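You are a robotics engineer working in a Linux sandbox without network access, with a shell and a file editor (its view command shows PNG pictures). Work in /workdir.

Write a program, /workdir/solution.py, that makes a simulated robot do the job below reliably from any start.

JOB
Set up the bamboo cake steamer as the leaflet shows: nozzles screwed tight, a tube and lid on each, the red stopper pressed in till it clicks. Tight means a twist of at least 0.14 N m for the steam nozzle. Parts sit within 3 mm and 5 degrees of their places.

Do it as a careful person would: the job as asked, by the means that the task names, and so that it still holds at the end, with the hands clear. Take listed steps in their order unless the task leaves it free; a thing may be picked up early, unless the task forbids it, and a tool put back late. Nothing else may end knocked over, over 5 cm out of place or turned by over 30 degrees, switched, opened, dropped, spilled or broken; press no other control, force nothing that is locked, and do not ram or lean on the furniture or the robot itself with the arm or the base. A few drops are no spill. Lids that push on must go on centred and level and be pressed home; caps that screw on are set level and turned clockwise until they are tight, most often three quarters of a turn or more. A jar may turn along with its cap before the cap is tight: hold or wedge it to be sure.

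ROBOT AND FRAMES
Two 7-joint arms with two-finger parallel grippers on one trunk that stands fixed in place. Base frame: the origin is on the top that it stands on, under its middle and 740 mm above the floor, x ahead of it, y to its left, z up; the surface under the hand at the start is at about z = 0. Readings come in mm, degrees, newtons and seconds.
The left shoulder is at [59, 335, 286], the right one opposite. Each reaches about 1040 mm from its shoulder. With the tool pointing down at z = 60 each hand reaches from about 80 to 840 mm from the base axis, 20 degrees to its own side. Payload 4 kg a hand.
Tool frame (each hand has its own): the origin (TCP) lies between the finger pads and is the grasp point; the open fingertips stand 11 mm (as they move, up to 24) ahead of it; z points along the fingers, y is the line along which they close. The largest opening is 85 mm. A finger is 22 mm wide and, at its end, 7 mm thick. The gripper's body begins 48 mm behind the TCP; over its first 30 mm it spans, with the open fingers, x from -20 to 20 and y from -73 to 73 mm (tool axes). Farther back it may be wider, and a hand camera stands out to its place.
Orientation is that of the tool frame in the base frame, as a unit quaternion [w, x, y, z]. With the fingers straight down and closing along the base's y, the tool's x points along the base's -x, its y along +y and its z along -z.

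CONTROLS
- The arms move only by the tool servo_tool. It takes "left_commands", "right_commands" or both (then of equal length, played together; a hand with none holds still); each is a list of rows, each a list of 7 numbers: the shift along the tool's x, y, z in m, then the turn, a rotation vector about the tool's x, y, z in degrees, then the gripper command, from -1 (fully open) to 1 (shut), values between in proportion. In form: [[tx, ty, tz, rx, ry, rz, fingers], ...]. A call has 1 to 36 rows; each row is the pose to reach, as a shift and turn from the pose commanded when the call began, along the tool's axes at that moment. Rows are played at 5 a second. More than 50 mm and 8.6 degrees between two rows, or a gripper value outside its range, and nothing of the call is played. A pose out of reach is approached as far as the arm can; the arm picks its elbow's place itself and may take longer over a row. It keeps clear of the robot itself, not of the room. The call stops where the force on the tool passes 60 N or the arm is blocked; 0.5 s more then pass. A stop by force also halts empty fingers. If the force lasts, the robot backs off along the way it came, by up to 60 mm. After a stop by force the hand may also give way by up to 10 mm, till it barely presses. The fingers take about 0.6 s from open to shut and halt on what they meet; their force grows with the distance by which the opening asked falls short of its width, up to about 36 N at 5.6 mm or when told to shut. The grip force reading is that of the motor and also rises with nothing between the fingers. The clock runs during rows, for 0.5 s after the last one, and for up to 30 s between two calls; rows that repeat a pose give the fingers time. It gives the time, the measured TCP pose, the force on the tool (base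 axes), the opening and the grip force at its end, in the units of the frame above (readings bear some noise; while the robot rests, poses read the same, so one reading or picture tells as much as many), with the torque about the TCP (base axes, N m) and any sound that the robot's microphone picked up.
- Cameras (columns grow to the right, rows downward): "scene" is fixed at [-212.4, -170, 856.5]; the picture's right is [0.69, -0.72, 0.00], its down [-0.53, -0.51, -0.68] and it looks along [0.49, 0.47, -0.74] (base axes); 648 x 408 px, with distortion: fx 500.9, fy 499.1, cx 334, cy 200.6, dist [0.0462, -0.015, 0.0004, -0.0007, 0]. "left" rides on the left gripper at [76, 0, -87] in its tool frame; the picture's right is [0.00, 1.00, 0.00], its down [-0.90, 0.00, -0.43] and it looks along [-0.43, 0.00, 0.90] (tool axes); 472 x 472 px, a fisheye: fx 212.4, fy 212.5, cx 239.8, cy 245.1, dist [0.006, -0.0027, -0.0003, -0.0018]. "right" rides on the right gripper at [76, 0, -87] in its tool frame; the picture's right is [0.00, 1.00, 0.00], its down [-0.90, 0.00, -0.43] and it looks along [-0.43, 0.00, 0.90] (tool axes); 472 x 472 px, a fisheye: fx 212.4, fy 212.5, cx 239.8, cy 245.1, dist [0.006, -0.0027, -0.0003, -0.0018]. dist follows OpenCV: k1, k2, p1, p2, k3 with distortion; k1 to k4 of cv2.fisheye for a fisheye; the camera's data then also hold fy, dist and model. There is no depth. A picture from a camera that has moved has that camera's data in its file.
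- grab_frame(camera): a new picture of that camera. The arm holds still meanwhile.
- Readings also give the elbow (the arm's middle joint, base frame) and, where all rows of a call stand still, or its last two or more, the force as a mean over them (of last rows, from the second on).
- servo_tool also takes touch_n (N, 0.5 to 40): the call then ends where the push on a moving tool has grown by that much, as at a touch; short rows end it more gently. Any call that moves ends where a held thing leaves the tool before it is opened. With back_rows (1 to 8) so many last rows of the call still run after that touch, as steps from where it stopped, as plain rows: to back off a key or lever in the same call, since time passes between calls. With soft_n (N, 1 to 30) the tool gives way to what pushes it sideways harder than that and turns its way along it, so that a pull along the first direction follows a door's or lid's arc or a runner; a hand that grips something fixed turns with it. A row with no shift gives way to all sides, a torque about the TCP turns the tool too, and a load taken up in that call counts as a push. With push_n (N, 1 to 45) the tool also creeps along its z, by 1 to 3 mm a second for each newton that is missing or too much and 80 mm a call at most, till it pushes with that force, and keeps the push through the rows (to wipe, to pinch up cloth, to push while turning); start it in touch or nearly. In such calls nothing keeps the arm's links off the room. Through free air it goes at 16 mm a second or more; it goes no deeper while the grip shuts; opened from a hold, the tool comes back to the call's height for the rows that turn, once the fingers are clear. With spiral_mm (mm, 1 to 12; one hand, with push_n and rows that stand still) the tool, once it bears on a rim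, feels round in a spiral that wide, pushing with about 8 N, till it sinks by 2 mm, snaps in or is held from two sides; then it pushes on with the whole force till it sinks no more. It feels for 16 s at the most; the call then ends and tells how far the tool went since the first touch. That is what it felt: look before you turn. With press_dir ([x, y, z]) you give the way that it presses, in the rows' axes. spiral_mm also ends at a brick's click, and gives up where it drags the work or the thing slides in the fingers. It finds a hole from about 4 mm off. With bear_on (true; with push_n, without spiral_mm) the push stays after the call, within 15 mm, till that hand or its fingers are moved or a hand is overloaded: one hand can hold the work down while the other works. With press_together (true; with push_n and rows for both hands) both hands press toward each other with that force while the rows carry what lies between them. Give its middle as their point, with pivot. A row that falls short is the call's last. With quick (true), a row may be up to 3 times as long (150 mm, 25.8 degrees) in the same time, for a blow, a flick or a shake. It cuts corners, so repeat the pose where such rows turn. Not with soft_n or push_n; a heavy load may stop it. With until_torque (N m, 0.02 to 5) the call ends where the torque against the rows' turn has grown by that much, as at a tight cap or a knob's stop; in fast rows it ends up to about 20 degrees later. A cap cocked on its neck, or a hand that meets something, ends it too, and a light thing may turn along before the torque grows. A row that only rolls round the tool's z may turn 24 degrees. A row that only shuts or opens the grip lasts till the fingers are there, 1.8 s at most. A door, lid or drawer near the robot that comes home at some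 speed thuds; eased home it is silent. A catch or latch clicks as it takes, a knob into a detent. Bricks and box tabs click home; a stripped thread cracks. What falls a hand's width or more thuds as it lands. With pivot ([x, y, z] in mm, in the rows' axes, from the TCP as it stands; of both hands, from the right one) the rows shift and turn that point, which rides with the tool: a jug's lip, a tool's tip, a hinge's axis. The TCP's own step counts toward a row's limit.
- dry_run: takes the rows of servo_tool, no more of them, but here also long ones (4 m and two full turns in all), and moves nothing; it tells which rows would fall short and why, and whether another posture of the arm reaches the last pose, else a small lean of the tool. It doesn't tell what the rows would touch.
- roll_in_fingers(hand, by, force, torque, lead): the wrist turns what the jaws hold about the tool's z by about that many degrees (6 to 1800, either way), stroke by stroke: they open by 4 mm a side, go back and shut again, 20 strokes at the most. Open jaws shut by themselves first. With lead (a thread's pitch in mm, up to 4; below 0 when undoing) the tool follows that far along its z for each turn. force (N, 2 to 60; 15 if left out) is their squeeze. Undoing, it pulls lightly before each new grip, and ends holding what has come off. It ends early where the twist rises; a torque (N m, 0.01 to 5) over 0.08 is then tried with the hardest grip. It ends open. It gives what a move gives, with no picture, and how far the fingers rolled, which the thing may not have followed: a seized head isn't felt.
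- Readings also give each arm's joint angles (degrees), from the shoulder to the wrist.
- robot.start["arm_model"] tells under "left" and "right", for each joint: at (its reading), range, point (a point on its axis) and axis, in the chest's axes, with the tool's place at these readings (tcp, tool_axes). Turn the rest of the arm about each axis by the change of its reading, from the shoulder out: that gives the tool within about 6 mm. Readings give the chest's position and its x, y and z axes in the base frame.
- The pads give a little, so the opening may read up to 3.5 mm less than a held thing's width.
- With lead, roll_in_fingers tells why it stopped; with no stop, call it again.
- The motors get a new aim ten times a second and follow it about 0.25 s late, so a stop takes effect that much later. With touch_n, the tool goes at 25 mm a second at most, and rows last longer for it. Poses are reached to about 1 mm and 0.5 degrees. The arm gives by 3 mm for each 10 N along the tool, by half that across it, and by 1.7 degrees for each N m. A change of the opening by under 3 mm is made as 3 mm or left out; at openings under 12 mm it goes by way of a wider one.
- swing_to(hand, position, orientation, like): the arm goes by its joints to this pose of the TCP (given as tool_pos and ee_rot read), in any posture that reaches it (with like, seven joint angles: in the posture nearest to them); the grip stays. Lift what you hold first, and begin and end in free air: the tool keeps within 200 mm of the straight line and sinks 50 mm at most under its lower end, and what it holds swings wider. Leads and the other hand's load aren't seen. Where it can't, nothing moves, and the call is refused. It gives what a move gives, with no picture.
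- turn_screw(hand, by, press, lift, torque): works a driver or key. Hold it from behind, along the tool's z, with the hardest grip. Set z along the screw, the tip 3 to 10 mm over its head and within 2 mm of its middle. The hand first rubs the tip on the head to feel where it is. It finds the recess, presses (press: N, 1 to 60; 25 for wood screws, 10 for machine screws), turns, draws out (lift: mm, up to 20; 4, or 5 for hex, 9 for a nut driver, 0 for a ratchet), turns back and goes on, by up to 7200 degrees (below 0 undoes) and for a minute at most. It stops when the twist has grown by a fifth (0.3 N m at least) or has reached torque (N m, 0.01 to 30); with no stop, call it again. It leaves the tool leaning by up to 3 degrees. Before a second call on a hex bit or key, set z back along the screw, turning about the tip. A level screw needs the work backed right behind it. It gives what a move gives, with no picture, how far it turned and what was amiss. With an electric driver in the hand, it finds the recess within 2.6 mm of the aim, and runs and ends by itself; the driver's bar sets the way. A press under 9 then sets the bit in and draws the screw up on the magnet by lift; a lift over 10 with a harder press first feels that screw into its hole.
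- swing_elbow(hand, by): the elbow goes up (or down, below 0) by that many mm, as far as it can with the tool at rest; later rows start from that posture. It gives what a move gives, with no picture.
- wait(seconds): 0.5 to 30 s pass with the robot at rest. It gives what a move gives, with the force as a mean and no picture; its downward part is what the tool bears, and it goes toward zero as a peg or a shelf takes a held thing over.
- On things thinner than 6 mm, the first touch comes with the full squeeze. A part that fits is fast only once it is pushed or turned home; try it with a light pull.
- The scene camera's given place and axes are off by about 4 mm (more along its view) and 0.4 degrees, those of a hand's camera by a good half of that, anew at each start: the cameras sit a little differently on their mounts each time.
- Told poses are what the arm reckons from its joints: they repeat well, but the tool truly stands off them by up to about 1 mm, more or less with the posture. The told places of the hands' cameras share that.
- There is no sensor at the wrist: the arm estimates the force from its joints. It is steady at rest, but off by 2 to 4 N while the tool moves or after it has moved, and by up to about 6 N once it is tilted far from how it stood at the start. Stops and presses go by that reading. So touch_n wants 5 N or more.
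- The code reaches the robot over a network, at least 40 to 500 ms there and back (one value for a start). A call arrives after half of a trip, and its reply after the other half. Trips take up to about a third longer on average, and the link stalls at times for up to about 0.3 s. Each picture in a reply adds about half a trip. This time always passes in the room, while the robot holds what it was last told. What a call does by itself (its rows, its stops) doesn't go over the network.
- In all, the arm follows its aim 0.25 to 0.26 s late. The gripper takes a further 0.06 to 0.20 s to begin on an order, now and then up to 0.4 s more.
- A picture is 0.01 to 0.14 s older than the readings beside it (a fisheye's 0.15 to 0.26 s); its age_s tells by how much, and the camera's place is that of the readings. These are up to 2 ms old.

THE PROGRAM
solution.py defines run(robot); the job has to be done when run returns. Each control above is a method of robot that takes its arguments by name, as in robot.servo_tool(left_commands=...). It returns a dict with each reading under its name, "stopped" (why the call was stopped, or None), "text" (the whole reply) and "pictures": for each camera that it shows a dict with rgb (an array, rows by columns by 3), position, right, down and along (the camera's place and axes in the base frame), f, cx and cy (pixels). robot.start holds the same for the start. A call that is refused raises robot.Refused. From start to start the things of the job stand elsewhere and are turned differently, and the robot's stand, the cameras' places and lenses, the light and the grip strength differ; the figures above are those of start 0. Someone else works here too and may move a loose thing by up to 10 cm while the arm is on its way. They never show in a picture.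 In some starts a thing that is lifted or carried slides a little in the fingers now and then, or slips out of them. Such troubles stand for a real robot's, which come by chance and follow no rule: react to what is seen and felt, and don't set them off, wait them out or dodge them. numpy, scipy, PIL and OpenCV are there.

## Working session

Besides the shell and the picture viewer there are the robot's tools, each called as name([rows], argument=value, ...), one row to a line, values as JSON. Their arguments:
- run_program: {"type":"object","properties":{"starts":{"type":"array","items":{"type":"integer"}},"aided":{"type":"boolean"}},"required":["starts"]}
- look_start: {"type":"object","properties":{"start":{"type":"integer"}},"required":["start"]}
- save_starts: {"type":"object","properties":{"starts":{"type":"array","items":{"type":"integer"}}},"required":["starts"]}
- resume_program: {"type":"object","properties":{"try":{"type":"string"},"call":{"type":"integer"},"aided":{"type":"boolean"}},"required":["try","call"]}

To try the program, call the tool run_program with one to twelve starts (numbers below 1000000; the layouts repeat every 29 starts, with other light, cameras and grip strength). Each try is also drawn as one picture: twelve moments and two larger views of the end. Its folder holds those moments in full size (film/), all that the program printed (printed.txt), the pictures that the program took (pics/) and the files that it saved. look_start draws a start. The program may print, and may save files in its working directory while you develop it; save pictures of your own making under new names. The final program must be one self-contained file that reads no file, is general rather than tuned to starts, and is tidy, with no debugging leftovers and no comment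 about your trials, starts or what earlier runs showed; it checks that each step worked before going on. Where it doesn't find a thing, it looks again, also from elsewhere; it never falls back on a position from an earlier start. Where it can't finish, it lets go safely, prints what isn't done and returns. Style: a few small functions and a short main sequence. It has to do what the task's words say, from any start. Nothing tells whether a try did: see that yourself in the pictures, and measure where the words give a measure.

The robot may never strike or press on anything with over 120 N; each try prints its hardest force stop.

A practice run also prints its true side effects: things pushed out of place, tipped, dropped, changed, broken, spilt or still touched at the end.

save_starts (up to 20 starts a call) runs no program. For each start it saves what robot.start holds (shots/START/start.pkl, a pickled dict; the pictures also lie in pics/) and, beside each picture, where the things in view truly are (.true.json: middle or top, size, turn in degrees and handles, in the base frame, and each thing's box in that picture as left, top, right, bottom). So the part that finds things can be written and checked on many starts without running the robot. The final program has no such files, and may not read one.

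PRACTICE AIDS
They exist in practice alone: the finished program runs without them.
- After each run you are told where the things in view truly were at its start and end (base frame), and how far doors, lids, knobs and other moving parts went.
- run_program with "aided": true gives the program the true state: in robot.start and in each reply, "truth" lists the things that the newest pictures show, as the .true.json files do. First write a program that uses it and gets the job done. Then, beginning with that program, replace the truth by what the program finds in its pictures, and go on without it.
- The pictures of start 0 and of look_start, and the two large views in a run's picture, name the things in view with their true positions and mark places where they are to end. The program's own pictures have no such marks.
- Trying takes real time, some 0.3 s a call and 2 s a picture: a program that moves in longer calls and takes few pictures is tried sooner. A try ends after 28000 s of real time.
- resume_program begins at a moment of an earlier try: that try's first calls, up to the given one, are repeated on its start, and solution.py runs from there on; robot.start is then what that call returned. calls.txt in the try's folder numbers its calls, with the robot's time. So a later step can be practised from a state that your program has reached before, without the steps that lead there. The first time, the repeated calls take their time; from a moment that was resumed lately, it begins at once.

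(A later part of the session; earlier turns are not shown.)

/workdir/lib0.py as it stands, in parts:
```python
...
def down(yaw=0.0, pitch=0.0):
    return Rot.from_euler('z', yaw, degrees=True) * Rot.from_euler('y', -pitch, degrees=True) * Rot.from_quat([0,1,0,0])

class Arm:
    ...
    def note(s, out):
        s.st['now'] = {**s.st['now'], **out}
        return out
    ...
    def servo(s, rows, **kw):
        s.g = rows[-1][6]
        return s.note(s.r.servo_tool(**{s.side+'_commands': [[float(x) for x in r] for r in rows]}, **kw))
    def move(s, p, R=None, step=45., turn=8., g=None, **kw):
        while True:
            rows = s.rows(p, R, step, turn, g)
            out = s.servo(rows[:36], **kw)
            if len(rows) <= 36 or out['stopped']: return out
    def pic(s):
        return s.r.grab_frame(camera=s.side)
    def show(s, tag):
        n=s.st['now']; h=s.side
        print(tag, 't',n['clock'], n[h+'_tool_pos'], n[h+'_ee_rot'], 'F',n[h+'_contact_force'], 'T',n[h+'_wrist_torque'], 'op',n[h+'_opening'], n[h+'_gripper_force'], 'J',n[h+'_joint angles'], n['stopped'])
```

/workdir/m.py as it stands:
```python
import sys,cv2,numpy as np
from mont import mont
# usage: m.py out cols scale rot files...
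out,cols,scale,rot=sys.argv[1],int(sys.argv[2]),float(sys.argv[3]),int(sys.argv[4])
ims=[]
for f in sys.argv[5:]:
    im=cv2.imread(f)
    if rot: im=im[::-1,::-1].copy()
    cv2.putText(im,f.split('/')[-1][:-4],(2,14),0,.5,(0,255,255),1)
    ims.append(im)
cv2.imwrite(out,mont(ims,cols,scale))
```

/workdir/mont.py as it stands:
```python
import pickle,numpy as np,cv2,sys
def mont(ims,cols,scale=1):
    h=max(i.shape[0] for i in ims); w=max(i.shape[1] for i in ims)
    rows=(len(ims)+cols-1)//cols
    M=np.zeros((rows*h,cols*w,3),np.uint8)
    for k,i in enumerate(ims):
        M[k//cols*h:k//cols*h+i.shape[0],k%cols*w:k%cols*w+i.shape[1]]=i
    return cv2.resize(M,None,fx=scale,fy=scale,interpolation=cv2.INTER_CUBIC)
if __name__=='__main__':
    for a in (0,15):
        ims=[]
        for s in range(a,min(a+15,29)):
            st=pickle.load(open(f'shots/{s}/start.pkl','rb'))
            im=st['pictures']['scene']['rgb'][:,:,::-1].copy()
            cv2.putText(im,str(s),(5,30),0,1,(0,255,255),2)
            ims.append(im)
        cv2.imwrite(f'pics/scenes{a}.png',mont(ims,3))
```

View /workdir/pics/a.png

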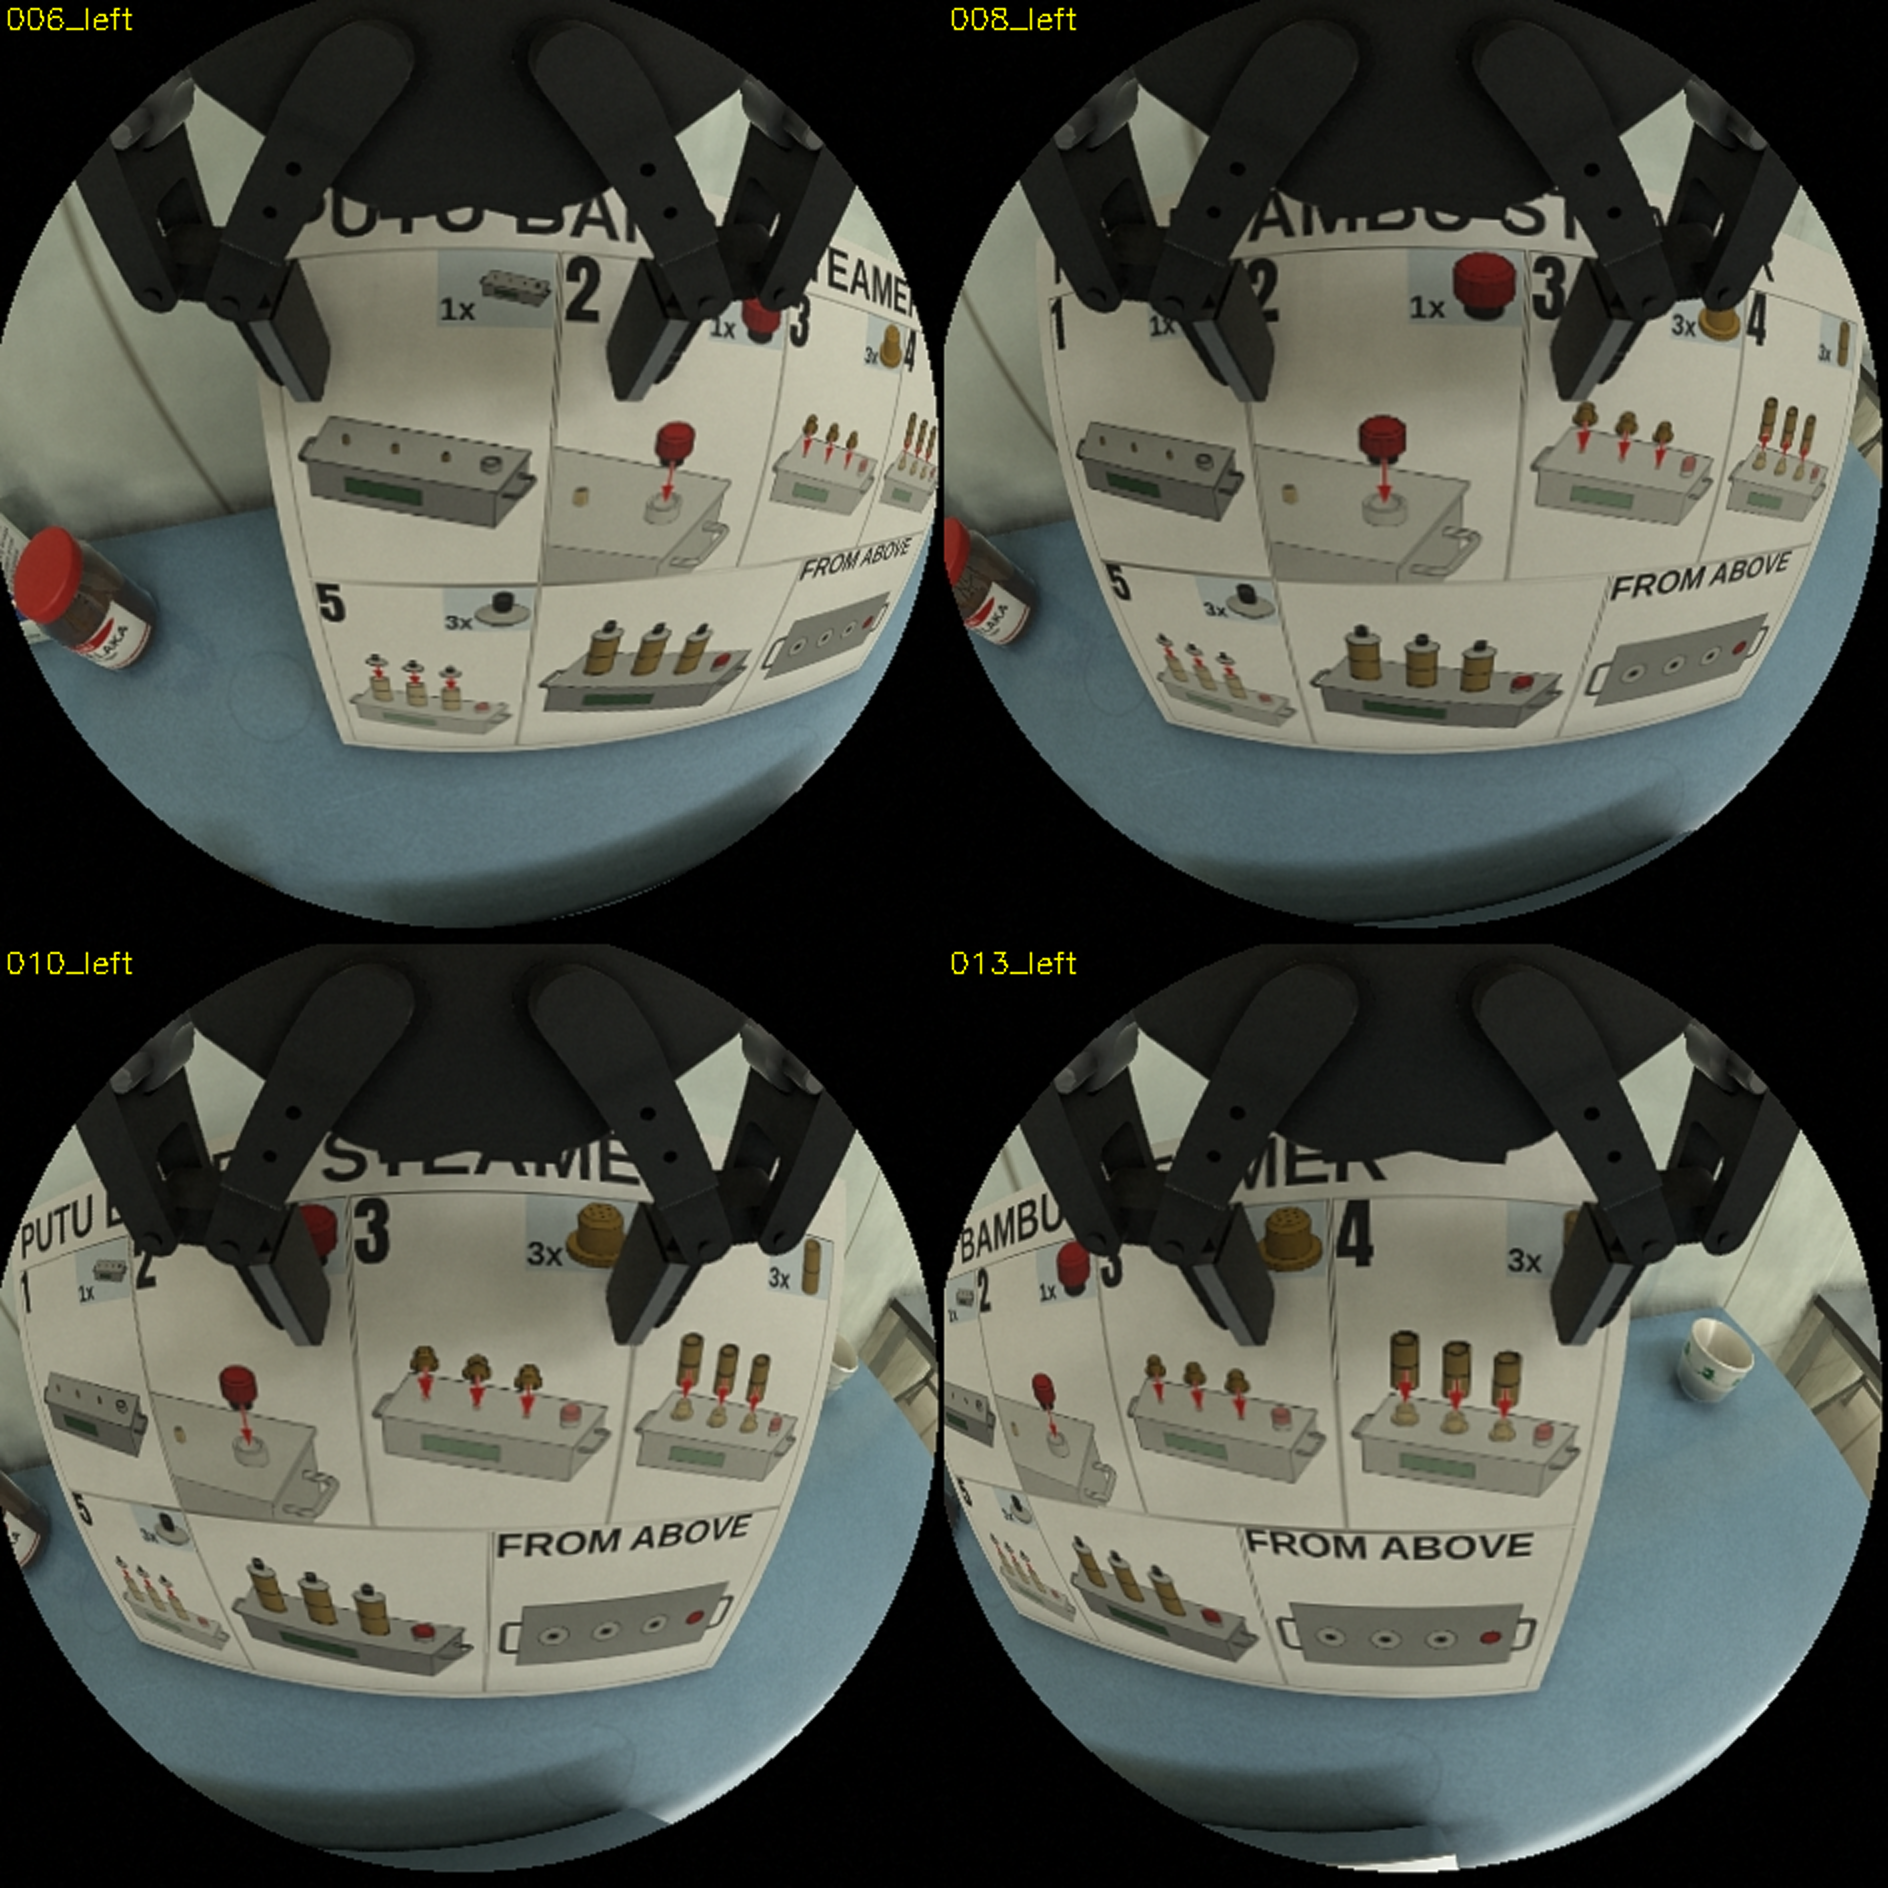

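View /workdir/pics/b.png

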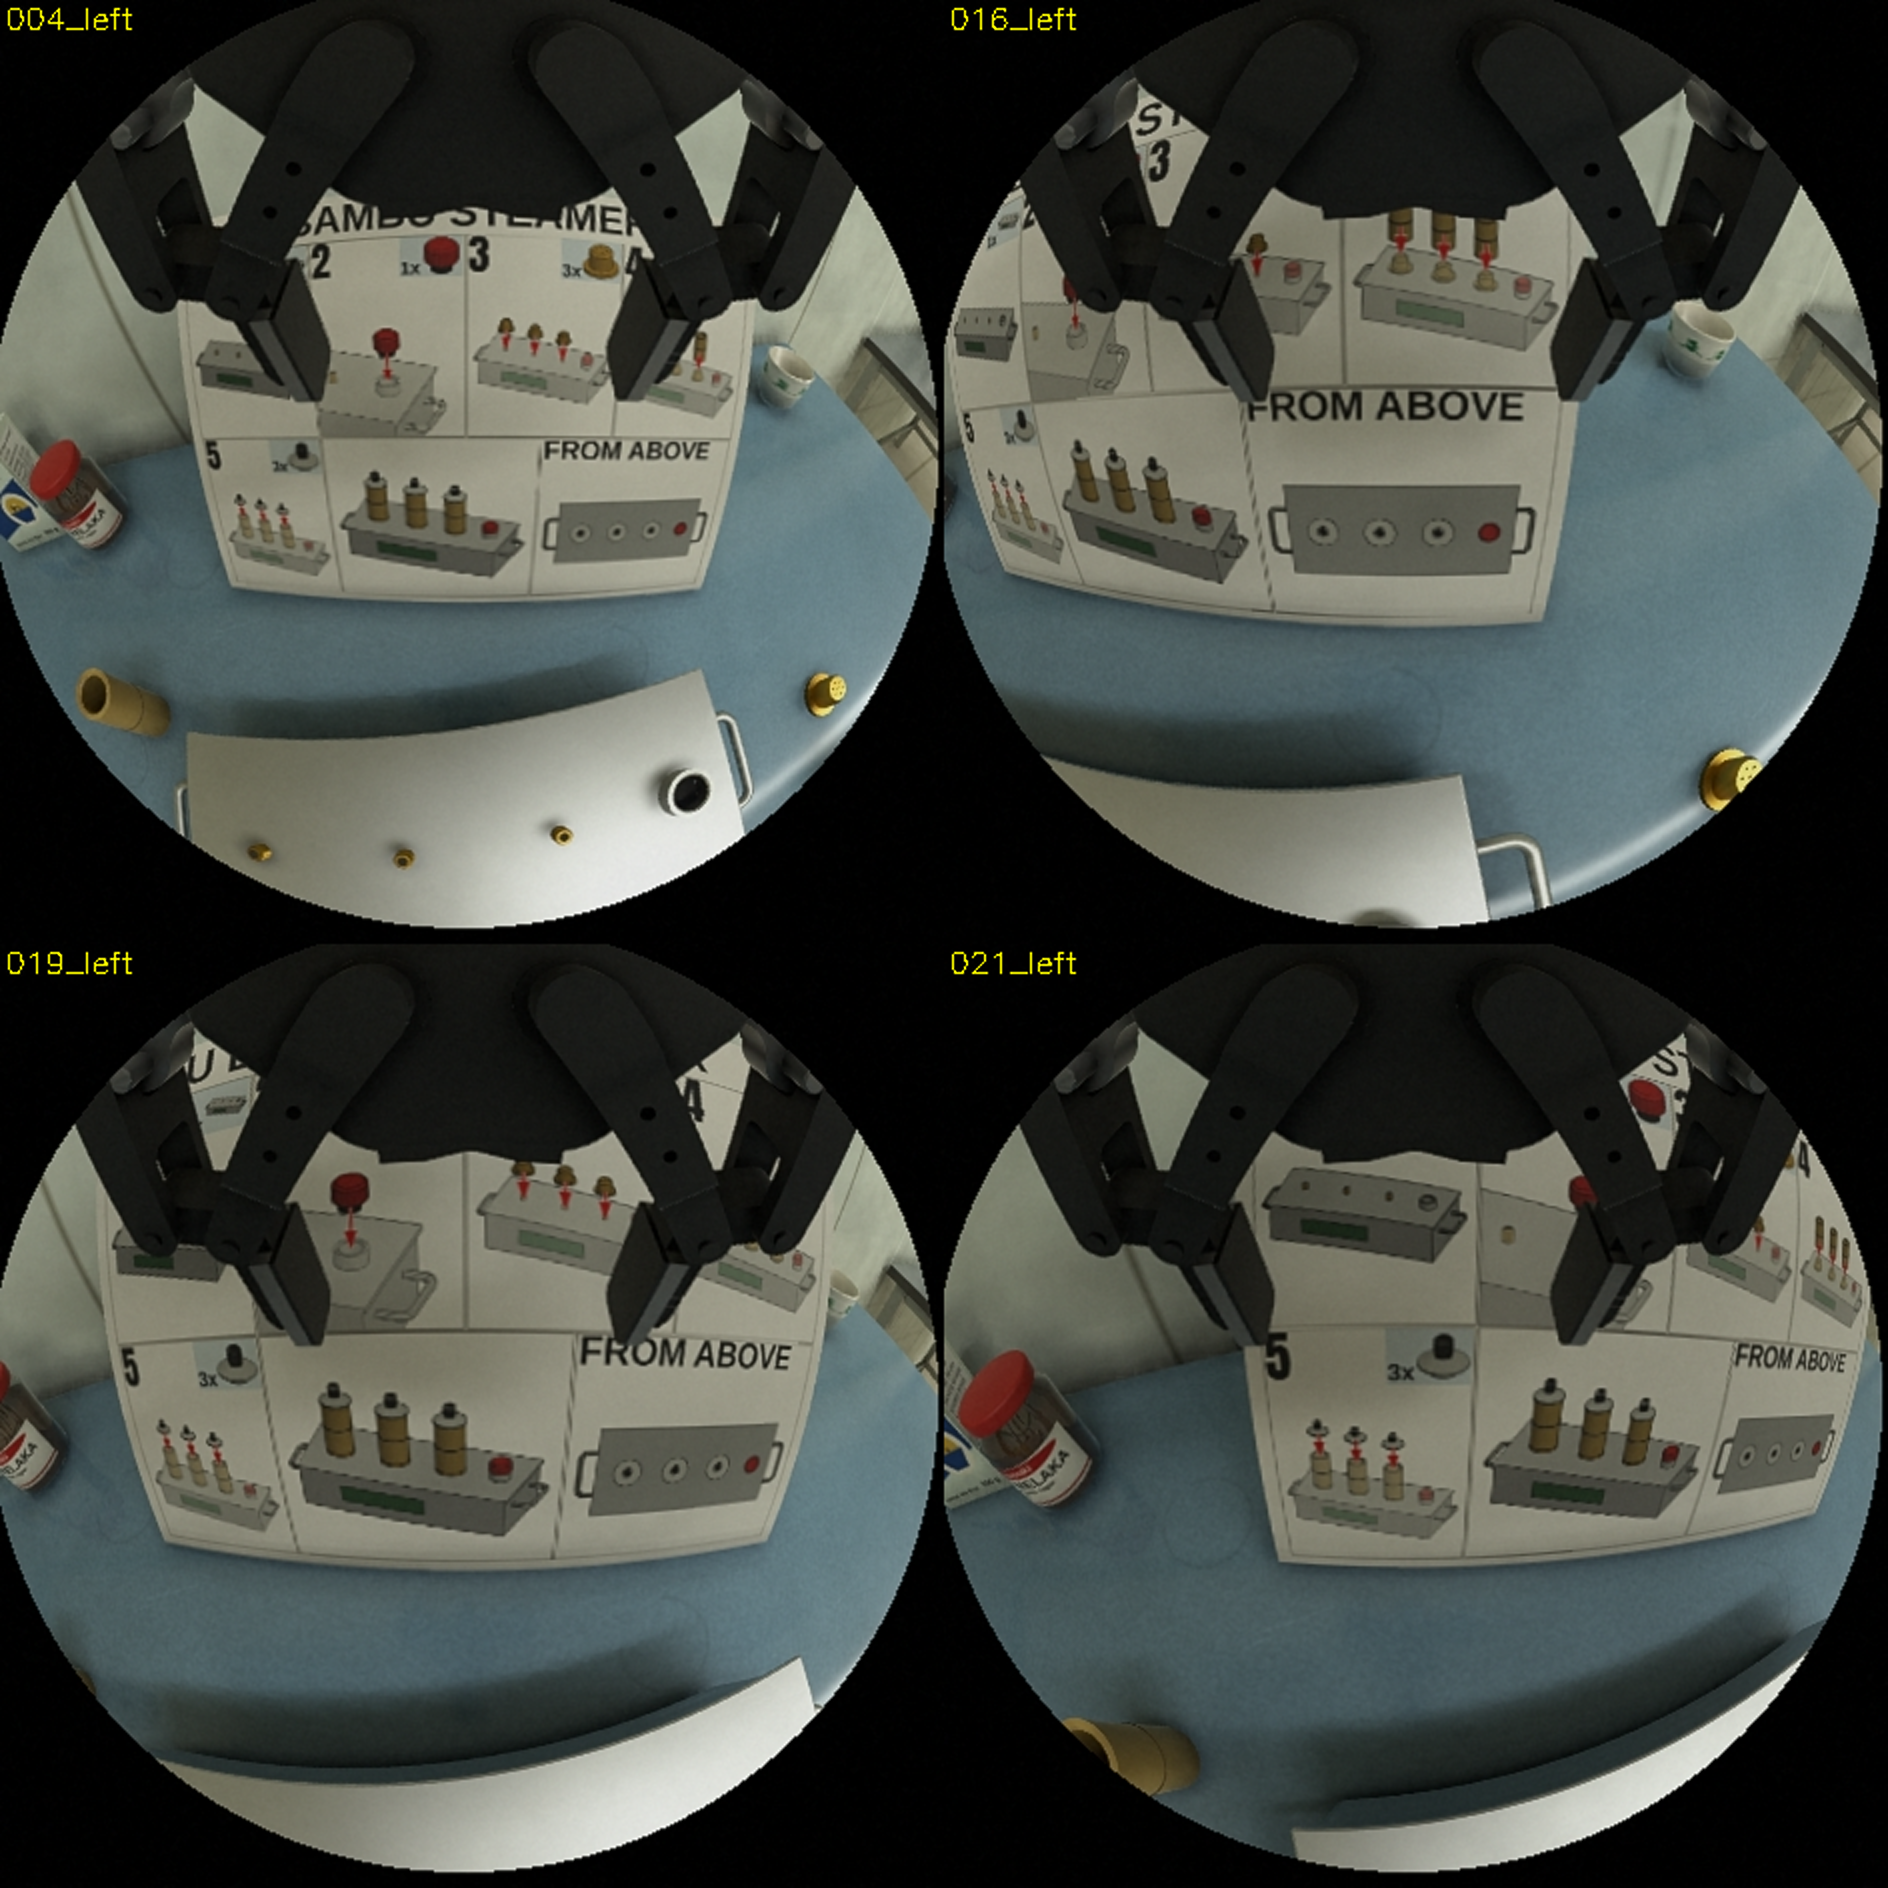

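View /workdir/pics/c.png

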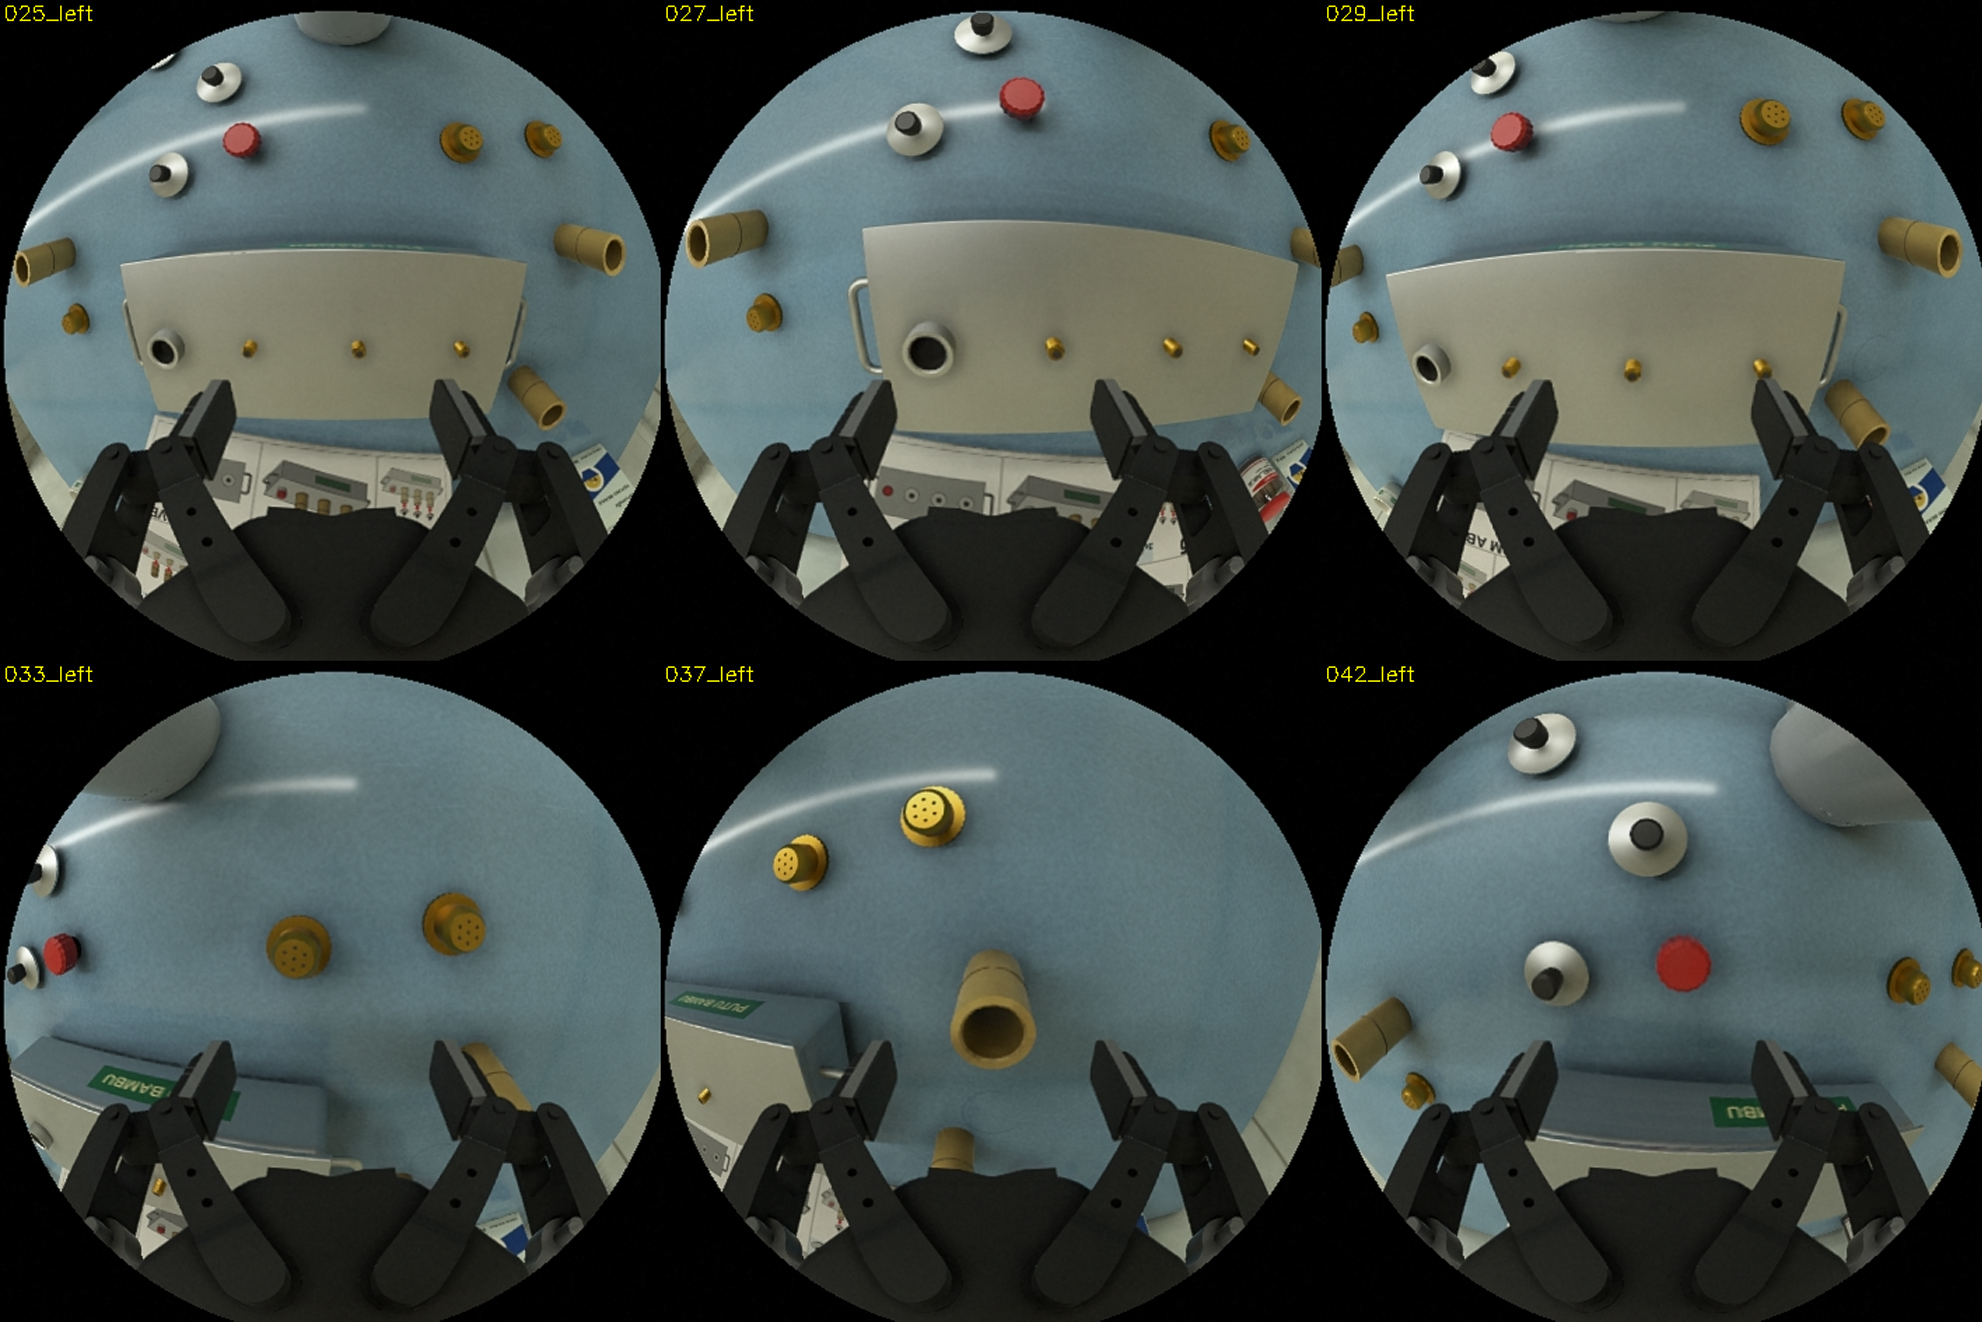

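```bash
cd /workdir
cat > kin.py <<'E'
import pickle,numpy as np
from scipy.spatial.transform import Rotation as Rot
np.set_printoptions(precision=3,suppress=True,linewidth=160)
def fk(m,q,base):
    R=np.eye(3);t=np.zeros(3);P=[];A=[]
    for p,a,d in zip(np.array(m['point']),np.array(m['axis']),np.array(q)-m['at']):
        P.append(R@p+t+base);A.append(R@a)
        r=Rot.from_rotvec(a/np.linalg.norm(a)*np.radians(d)).as_matrix()
        t=R@(p-r@p)+t;R=R@r
    return np.array(P),np.array(A),R@m['tcp']+t+base,R@np.array(m['tool_axes']).T
if __name__=='__main__':
  for s in (0,25):
    st=pickle.load(open(f'shots/{s}/start.pkl','rb'))
    for h in ('left','right'):
        m=st['arm_model'][h]
        for q in ([0]*7,[0,20,0,90,0,70,0]):
            P,A,t,R=fk(m,q,np.array(st['chest position']))
            print(h,q);
            if s==0: print(np.hstack([P,A]))
            print(t,R.T.round(2).tolist())
E
python3 kin.py
python3 - <<'E'
import pickle,json,glob,numpy as np
for s in range(29):
    st=pickle.load(open(f'/workdir/shots/{s}/start.pkl','rb'))
    T={}
    for f in glob.glob(f'/workdir/shots/{s}/pics/*.true.json'):
        for t in json.load(open(f))['things']:
            T[(t['name'],tuple(t['centre']))]=t
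    out=[]
    for (n,c) in T:
        if n in('bamboo tube','tube lid','steam nozzle','filler stopper'):
            d=[np.hypot(c[0]-60,c[1]-y) for y in(330,-330)]
            if not any(250<x<700 for x in d): out.append((n[-4:],int(c[0]),int(c[1]),int(d[0]),int(d[1])))
    print(s,np.round(st['left_joint angles']).astype(int),np.round(st['right_joint angles']).astype(int),out)
E
```

```text
left [0, 0, 0, 0, 0, 0, 0]
[[  60.1    330.1    157.4      0.       0.      -1.   ]
 [  60.13   335.434  285.7     -0.       1.       0.   ]
 [  60.069  341.868  496.139   -0.      -0.       1.   ]
 [  60.07   335.455  706.519   -0.       1.       0.   ]
 [  60.112  329.041  914.965    0.       0.       1.   ]
 [  60.125  328.923 1020.839   -0.       1.       0.   ]
 [  60.135  328.726 1188.239    0.      -0.       1.   ]]
[  60.135  328.695 1330.339] [[-1.0, -0.0, 0.0], [0.0, -1.0, -0.0], [0.0, -0.0, 1.0]]
left [0, 20, 0, 90, 0, 70, 0]
[[ 60.1   330.1   157.4     0.      0.     -1.   ]
 [ 60.13  335.434 285.7    -0.      1.      0.   ]
 [132.047 341.871 483.469   0.342  -0.      0.94 ]
 [204.002 335.461 681.161  -0.      1.      0.   ]
 [399.864 329.079 609.829   0.94    0.     -0.342]
 [499.348 328.977 573.605  -0.      1.      0.   ]
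 [499.338 328.799 406.205  -0.      0.     -1.   ]]
[499.338 328.786 264.105] [[1.0, 0.0, -0.0], [0.0, -1.0, -0.0], [-0.0, 0.0, -1.0]]
right [0, 0, 0, 0, 0, 0, 0]
[[  60.1   -329.9    157.4      0.       0.       1.   ]
 [  60.105 -335.226  285.7     -0.       1.       0.   ]
 [  60.079 -341.634  496.113   -0.      -0.      -1.   ]
 [  60.096 -335.274  706.512    0.       1.       0.   ]
 [  60.167 -328.854  914.987   -0.      -0.      -1.   ]
 [  60.183 -328.729 1020.873   -0.       1.       0.   ]
 [  60.114 -328.548 1188.274   -0.       0.      -1.   ]]
[  60.057 -328.503 1330.375] [[-1.0, -0.0, -0.0], [0.0, -1.0, -0.0], [0.0, -0.0, 1.0]]
right [0, 20, 0, 90, 0, 70, 0]
[[  60.1   -329.9    157.4      0.       0.       1.   ]
 [  60.105 -335.226  285.7     -0.       1.       0.   ]
 [ 132.046 -341.631  483.432   -0.342   -0.      -0.94 ]
 [ 204.023 -335.268  681.137    0.       1.       0.   ]
 [ 399.901 -328.845  609.767   -0.94    -0.       0.342]
 [ 499.396 -328.72   573.538    0.       1.       0.   ]
 [ 499.465 -328.52   406.136    0.      -0.       1.   ]]
[ 499.521 -328.459  264.035] [[1.0, -0.0, 0.0], [-0.0, -1.0, -0.0], [-0.0, 0.0, -1.0]]
left [0, 0, 0, 0, 0, 0, 0]
[  59.869  328.695 1330.425] [[-1.0, -0.0, -0.0], [0.0, -1.0, 0.0], [-0.0, 0.0, 1.0]]
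left [0, 20, 0, 90, 0, 70, 0]
[499.257 328.717 264.223] [[1.0, 0.0, 0.0], [0.0, -1.0, -0.0], [0.0, 0.0, -1.0]]
right [0, 0, 0, 0, 0, 0, 0]
[  59.739 -328.655 1330.472] [[-1.0, -0.0, -0.0], [0.0, -1.0, -0.0], [-0.0, -0.0, 1.0]]
right [0, 20, 0, 90, 0, 70, 0]
[ 499.217 -328.627  264.269] [[1.0, -0.0, 0.0], [-0.0, -1.0, -0.0], [0.0, 0.0, -1.0]]
0 [  -7    3   22   93   -1   84 -151] [ 50  24   2  74  -1  81 131] [('zzle', 215, 427, 182, 772), ('zzle', 197, 526, 239, 866)]
1 [ 34  26  -4  59   2  95 142] [   3   25   42   84  -17   78 -140] [('tube', 178, 380, 128, 719)]
2 [-12  13 -40  93   9  77 151] [ 24  12 -18  82   4  86 138] [('zzle', 99, 427, 104, 758)]
3 [  4  22 -35  88  13  74 139] [-24  18 -61  84  15  88 144] []
4 [-20  12 -49  84   9  88 152] [  5  18 -32  79  10  85 144] []
5 [ -28    0    0   94    0   85 -152] [ 51  26   0  72   0  82 129] [(' lid', 197, 423, 165, 765)]
6 [ 28  13 -15  81   3  87 137] [119 -28  74  95  27  93 134] [('tube', 201, 394, 154, 737), ('zzle', 270, 443, 238, 801)]
7 [-11   5 -28  91   2  84 163] [  3  22 -38  82  14  80 139] []
8 [ -1  19 -37  86  11  79 143] [ -7  19 -44  88  13  78 142] [(' lid', 150, 375, 100, 710)]
9 [ 33  12  -8  85   2  82 139] [-37  33 -73  90  32  82 141] [('tube', 306, -362, 734, 248)]
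10 [ 25  10 -15  82   2  89 140] [-33  33 -72  86  31  83 140] []
11 [ 16  36 -29  54  17  93 141] [114 -32  68 102  29  91 132] [(' lid', 214, -408, 753, 172)]
12 [114 -26  72  94  25  94 137] [ 21  11 -20  84   4  85 138] [('tube', 231, 398, 184, 747), ('tube', 129, 435, 125, 768)]
13 [  9  16 -24  82   6  84 148] [-29  31 -68  80  28  87 142] []
14 [  1   9 -21  90   3  82 158] [  5  20 -32  80  10  84 142] [('zzle', 244, 484, 239, 834)]
15 [ 26  40 -17  52  11  89 141] [  24   13   58   86  -11   87 -146] [('zzle', 214, -371, 717, 159)]
16 [ 34  45 -10  43   7  93 140] [ 91 -25  59 102  21  92 146] [('tube', 260, 352, 201, 710), ('zzle', 222, -371, 719, 167)]
17 [ 34  28  -8  56   4  96 140] [120 -40  78  96  39  93 137] []
18 [ 33  29 -12  57   6  95 138] [  37   23   79   84  -23   91 -140] []
19 [-19  22 -42  86  15  78 156] [ 24  11 -17  82   3  88 139] [('zzle', 231, 468, 219, 816)]
20 [-30  26 -62  80  23  87 149] [ 22  10 -18  82   3  88 140] [('tube', 182, 418, 150, 757)]
21 [ 34  48 -16  38  11  95 136] [  -4    6   31   96   -3   79 -145] []
22 [  6  18 -26  92   8  72 146] [-17  16 -50  88  12  82 146] [('tube', 125, 410, 103, 742)]
23 [ 45  35   3  44  -2 101 138] [ -16   17   25   88   -7   77 -138] [('pper', 251, -406, 760, 205)]
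24 [-42  27 -71  92  26  79 149] [  8  28 -46  67  20  92 131] [('tube', 191, 404, 150, 745)]
25 [  -6   20   34   86  -12   77 -139] [ 50  24   0  68   0  88 131] []
26 [ -25   22   22   79   -8   81 -134] [ 52  26   2  74  -1  80 130] []
27 [ 24  39 -18  54  11  88 141] [  52   20   94   96  -20   85 -136] [(' lid', 298, -394, 762, 246)]
28 [  5  22 -34  86  12  75 140] [122 -33  74 102  32  89 128] []
```

```bash
cd /workdir; cat > vis.py <<'E'
import numpy as np,cv2,json
def load(f):
    c=json.load(open(f[:-4]+'.json')); c={k:(np.array(v) if isinstance(v,list) else v) for k,v in c.items()}
    c['rgb']=cv2.imread(f)[:,:,::-1].copy(); return c
def axes(c): return np.array([c['right'],c['down'],c['along']])
def project(c,P):
    q=(np.asarray(P,float)-c['position'])@axes(c).T
    r=np.hypot(q[...,0],q[...,1])+1e-9; t=np.arctan2(r,q[...,2]); k=c['dist']; t2=t*t
    d=t*(1+t2*(k[0]+t2*(k[1]+t2*(k[2]+t2*k[3]))))/r
    return np.stack([c['f']*d*q[...,0]+c['cx'],c['fy']*d*q[...,1]+c['cy']],-1)
def rays(c,uv):
    uv=np.asarray(uv,float); x=(uv[...,0]-c['cx'])/c['f']; y=(uv[...,1]-c['cy'])/c['fy']; d=np.hypot(x,y)+1e-9; t=d.copy(); k=c['dist']
    for _ in range(6):
        t2=t*t; t=d/(1+t2*(k[0]+t2*(k[1]+t2*(k[2]+t2*k[3]))))
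    return np.stack([np.sin(t)*x/d,np.sin(t)*y/d,np.cos(t)],-1)@axes(c)
def plane(c,o,u,v,a,b,res,interp=cv2.INTER_CUBIC):
    A,B=np.meshgrid(np.arange(-a,a+1e-6,res),np.arange(-b,b+1e-6,res))
    uv=project(c,np.array(o)+A[...,None]*np.array(u)+B[...,None]*np.array(v)).astype(np.float32)
    return cv2.remap(c['rgb'],uv[...,0],uv[...,1],interp)
def tri(cs,uvs):
    A=np.zeros((3,3));b=np.zeros(3)
    for c,uv in zip(cs,uvs):
        d=rays(c,uv);M=np.eye(3)-np.outer(d,d);A+=M;b+=M@c['position']
    return np.linalg.solve(A,b)
E
python3 - <<'E'
import sys; sys.path.insert(0,'/workdir')
from vis import *
P='/workdir/runs/003_start0/pics/'
a=np.radians(-96);u=[np.cos(a),np.sin(a),0];v=[np.sin(a),-np.cos(a),0]
ims=[]
for n in('004','027','029'):
    c=load(P+n+'_left.png')
    im=plane(c,[375,278,93],u,v,200,40,.25)[:,:,::-1].copy()
    for x in range(-200,201,10): cv2.line(im,(800+x*4,0),(800+x*4,20 if x%50==0 else 8),(0,0,255))
    ims.append(im)
cv2.imwrite('/workdir/pics/a.png',np.vstack(ims))
cs=[load(P+n+'_left.png') for n in('025','027','029')]
print(tri(cs,[(121/1.4,265/1.4),((864-661)/1.4,229/1.4),((1387-1322)/1.4,275/1.4)]))
print(tri(cs,[(526/1.4,263/1.4),((1298-661)/1.4,264/1.4),((1844-1322)/1.4,262/1.4)]))
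E
```

```text
[283.50965366 121.89755759  77.06160518]
[317.19455204 443.62939374  77.51975421]
```

View /workdir/pics/a.png

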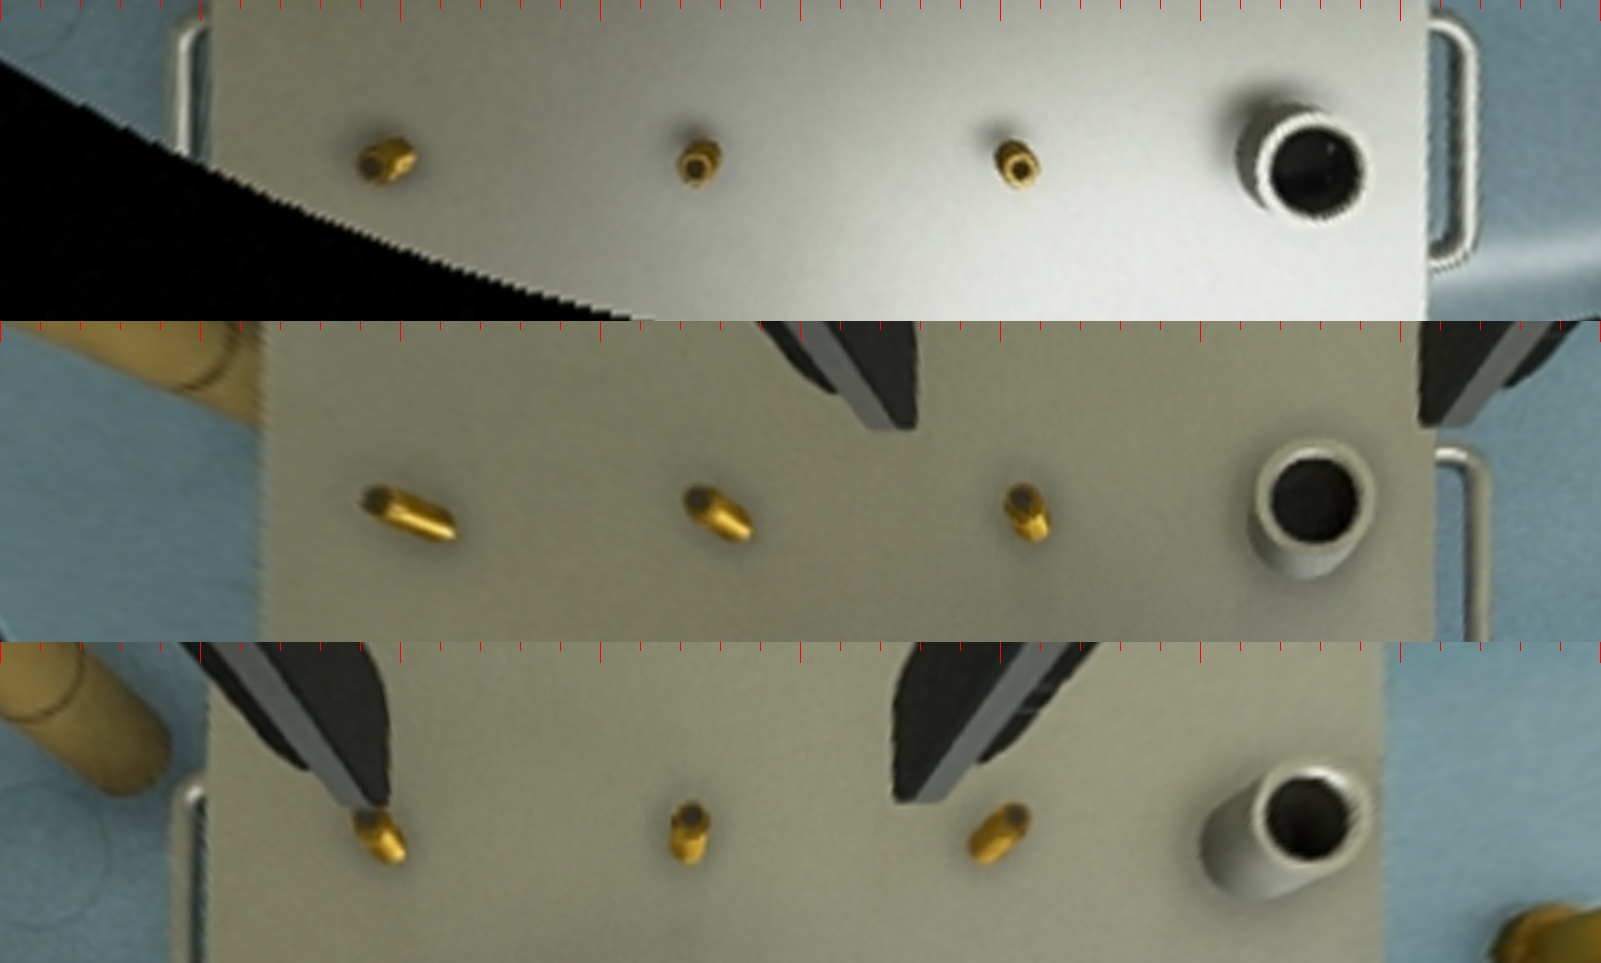

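```bash
cd /workdir; cat >> lib0.py <<'E'

def fk(m,q,base):
    R=np.eye(3);t=np.zeros(3);P=[];A=[]
    for p,a,d in zip(np.array(m['point']),np.array(m['axis']),np.array(q)-m['at']):
        P.append(R@p+t+base);A.append(R@a)
        r=Rot.from_rotvec(a/np.linalg.norm(a)*np.radians(d)).as_matrix()
        t=R@(p-r@p)+t;R=R@r
    return np.array(P),np.array(A),R@m['tcp']+t+base,R@np.array(m['tool_axes']).T
def ik(arm,p,R):
    from scipy.optimize import least_squares
    m=arm.r.start['arm_model'][arm.side]; base=np.array(arm.r.start['chest position'])
    sg=-1 if arm.side=='left' else 1
    w=np.array(p)-309*R.apply([0,0,1.]); az=np.degrees(np.arctan2(w[1]+330*sg,w[0]-60))
    best=None
    for j7 in (-120,0,120):
        def res(q):
            P,A,t,M=fk(m,q,base)
            return np.r_[t-p,(Rot.from_matrix(M)*R.inv()).as_rotvec()*300,q[2]*.05]
        lo,hi=np.array(m['range']).T
        o=least_squares(res,[sg*az,20,0,100,0,60,j7],bounds=(lo,hi))
        if best is None or o.cost<best.cost: best=o
    return best.x,best.cost
def quat(R):
    x,y,z,w=R.as_quat(); return [float(w),float(x),float(y),float(z)]
def swing(arm,p,R):
    q,c=ik(arm,p,R)
    o=arm.note(arm.r.swing_to(hand=arm.side,position=[float(x) for x in p],orientation=quat(R),like=[float(x) for x in q]))
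    print('like',q.round(0),round(c,1)); arm.show('swing'); return o
def grip(arm,g):
    o=arm.servo([[0,0,0,0,0,0,g]]); return o
def gcmd(w): return 1-2*w/85
def things(robot,name):
    return [np.array(t['centre']) for t in robot.start['truth'] if t['name']==name]
E
cat lib0.py > solution.py; cat >> solution.py <<'E'

def run(robot):
    st={'now':robot.start}
    L,R=Arm(robot,'left',st),Arm(robot,'right',st)
    o=swing(L,[300,420,330],down(0+90)); print(o['text'])
    swing(R,[300,-150,330],down(-30))
    side=Rot.from_matrix(np.array([[0,0,1.],[1,0,0],[0,1,0]]).T)  # x up, y +X, z +Y
    for name,p,z in (('stopper',[257,201],26),('nozzle',[233,62],24),('lid',[290,-112],30),('tube',[420,-197],72)):
        Rg=down(-30)
        swing(R,[*p,220],Rg)
        R.move([*p,z+60],Rg,g=gcmd(60)); R.pic()
        R.move([*p,z],Rg,step=20);R.show('at')
        o=grip(R,1);R.show('grip '+name); R.pic()
        R.move([*p,300],Rg); R.pic()
        swing(R,[290,100,250],side)
        Rl=down(90)*Rot.identity()
        Rl=down(-90)
        for c in ([290,120,350],[290,200,330]):
            pl=np.array(c)-Rl.apply([76,0,-87.]) if False else None
        # camera of the left hand over the part, fingers beyond it
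        Rl=down(90,20)
        for c in ([290,115,400],):
            pass
        Rl=down(-90,0)
        Rl=down(90,0)
        c=np.array([290,125,345.]); 
        Rl=down(90,25)
        swing(L,c-Rl.apply([76,0,-87.])+[0,90,40],Rl)
        L.move(c-Rl.apply([76,0,-87.])+[0,50,0],Rl); L.show('view'); L.pic()
        L.move(c-Rl.apply([76,0,-87.])+[0,10,0],Rl); L.show('view'); L.pic()
        L.move(c-Rl.apply([76,0,-87.])+[0,150,60],Rl); L.pic()
        L.move([300,450,350],Rl)
        swing(R,[*p,300],Rg)
        R.move([*p,z+10],Rg); R.move([*p,z+.5],Rg); grip(R,gcmd(60)); R.move([*p,250],Rg)
E
```

```text
(no output)
```

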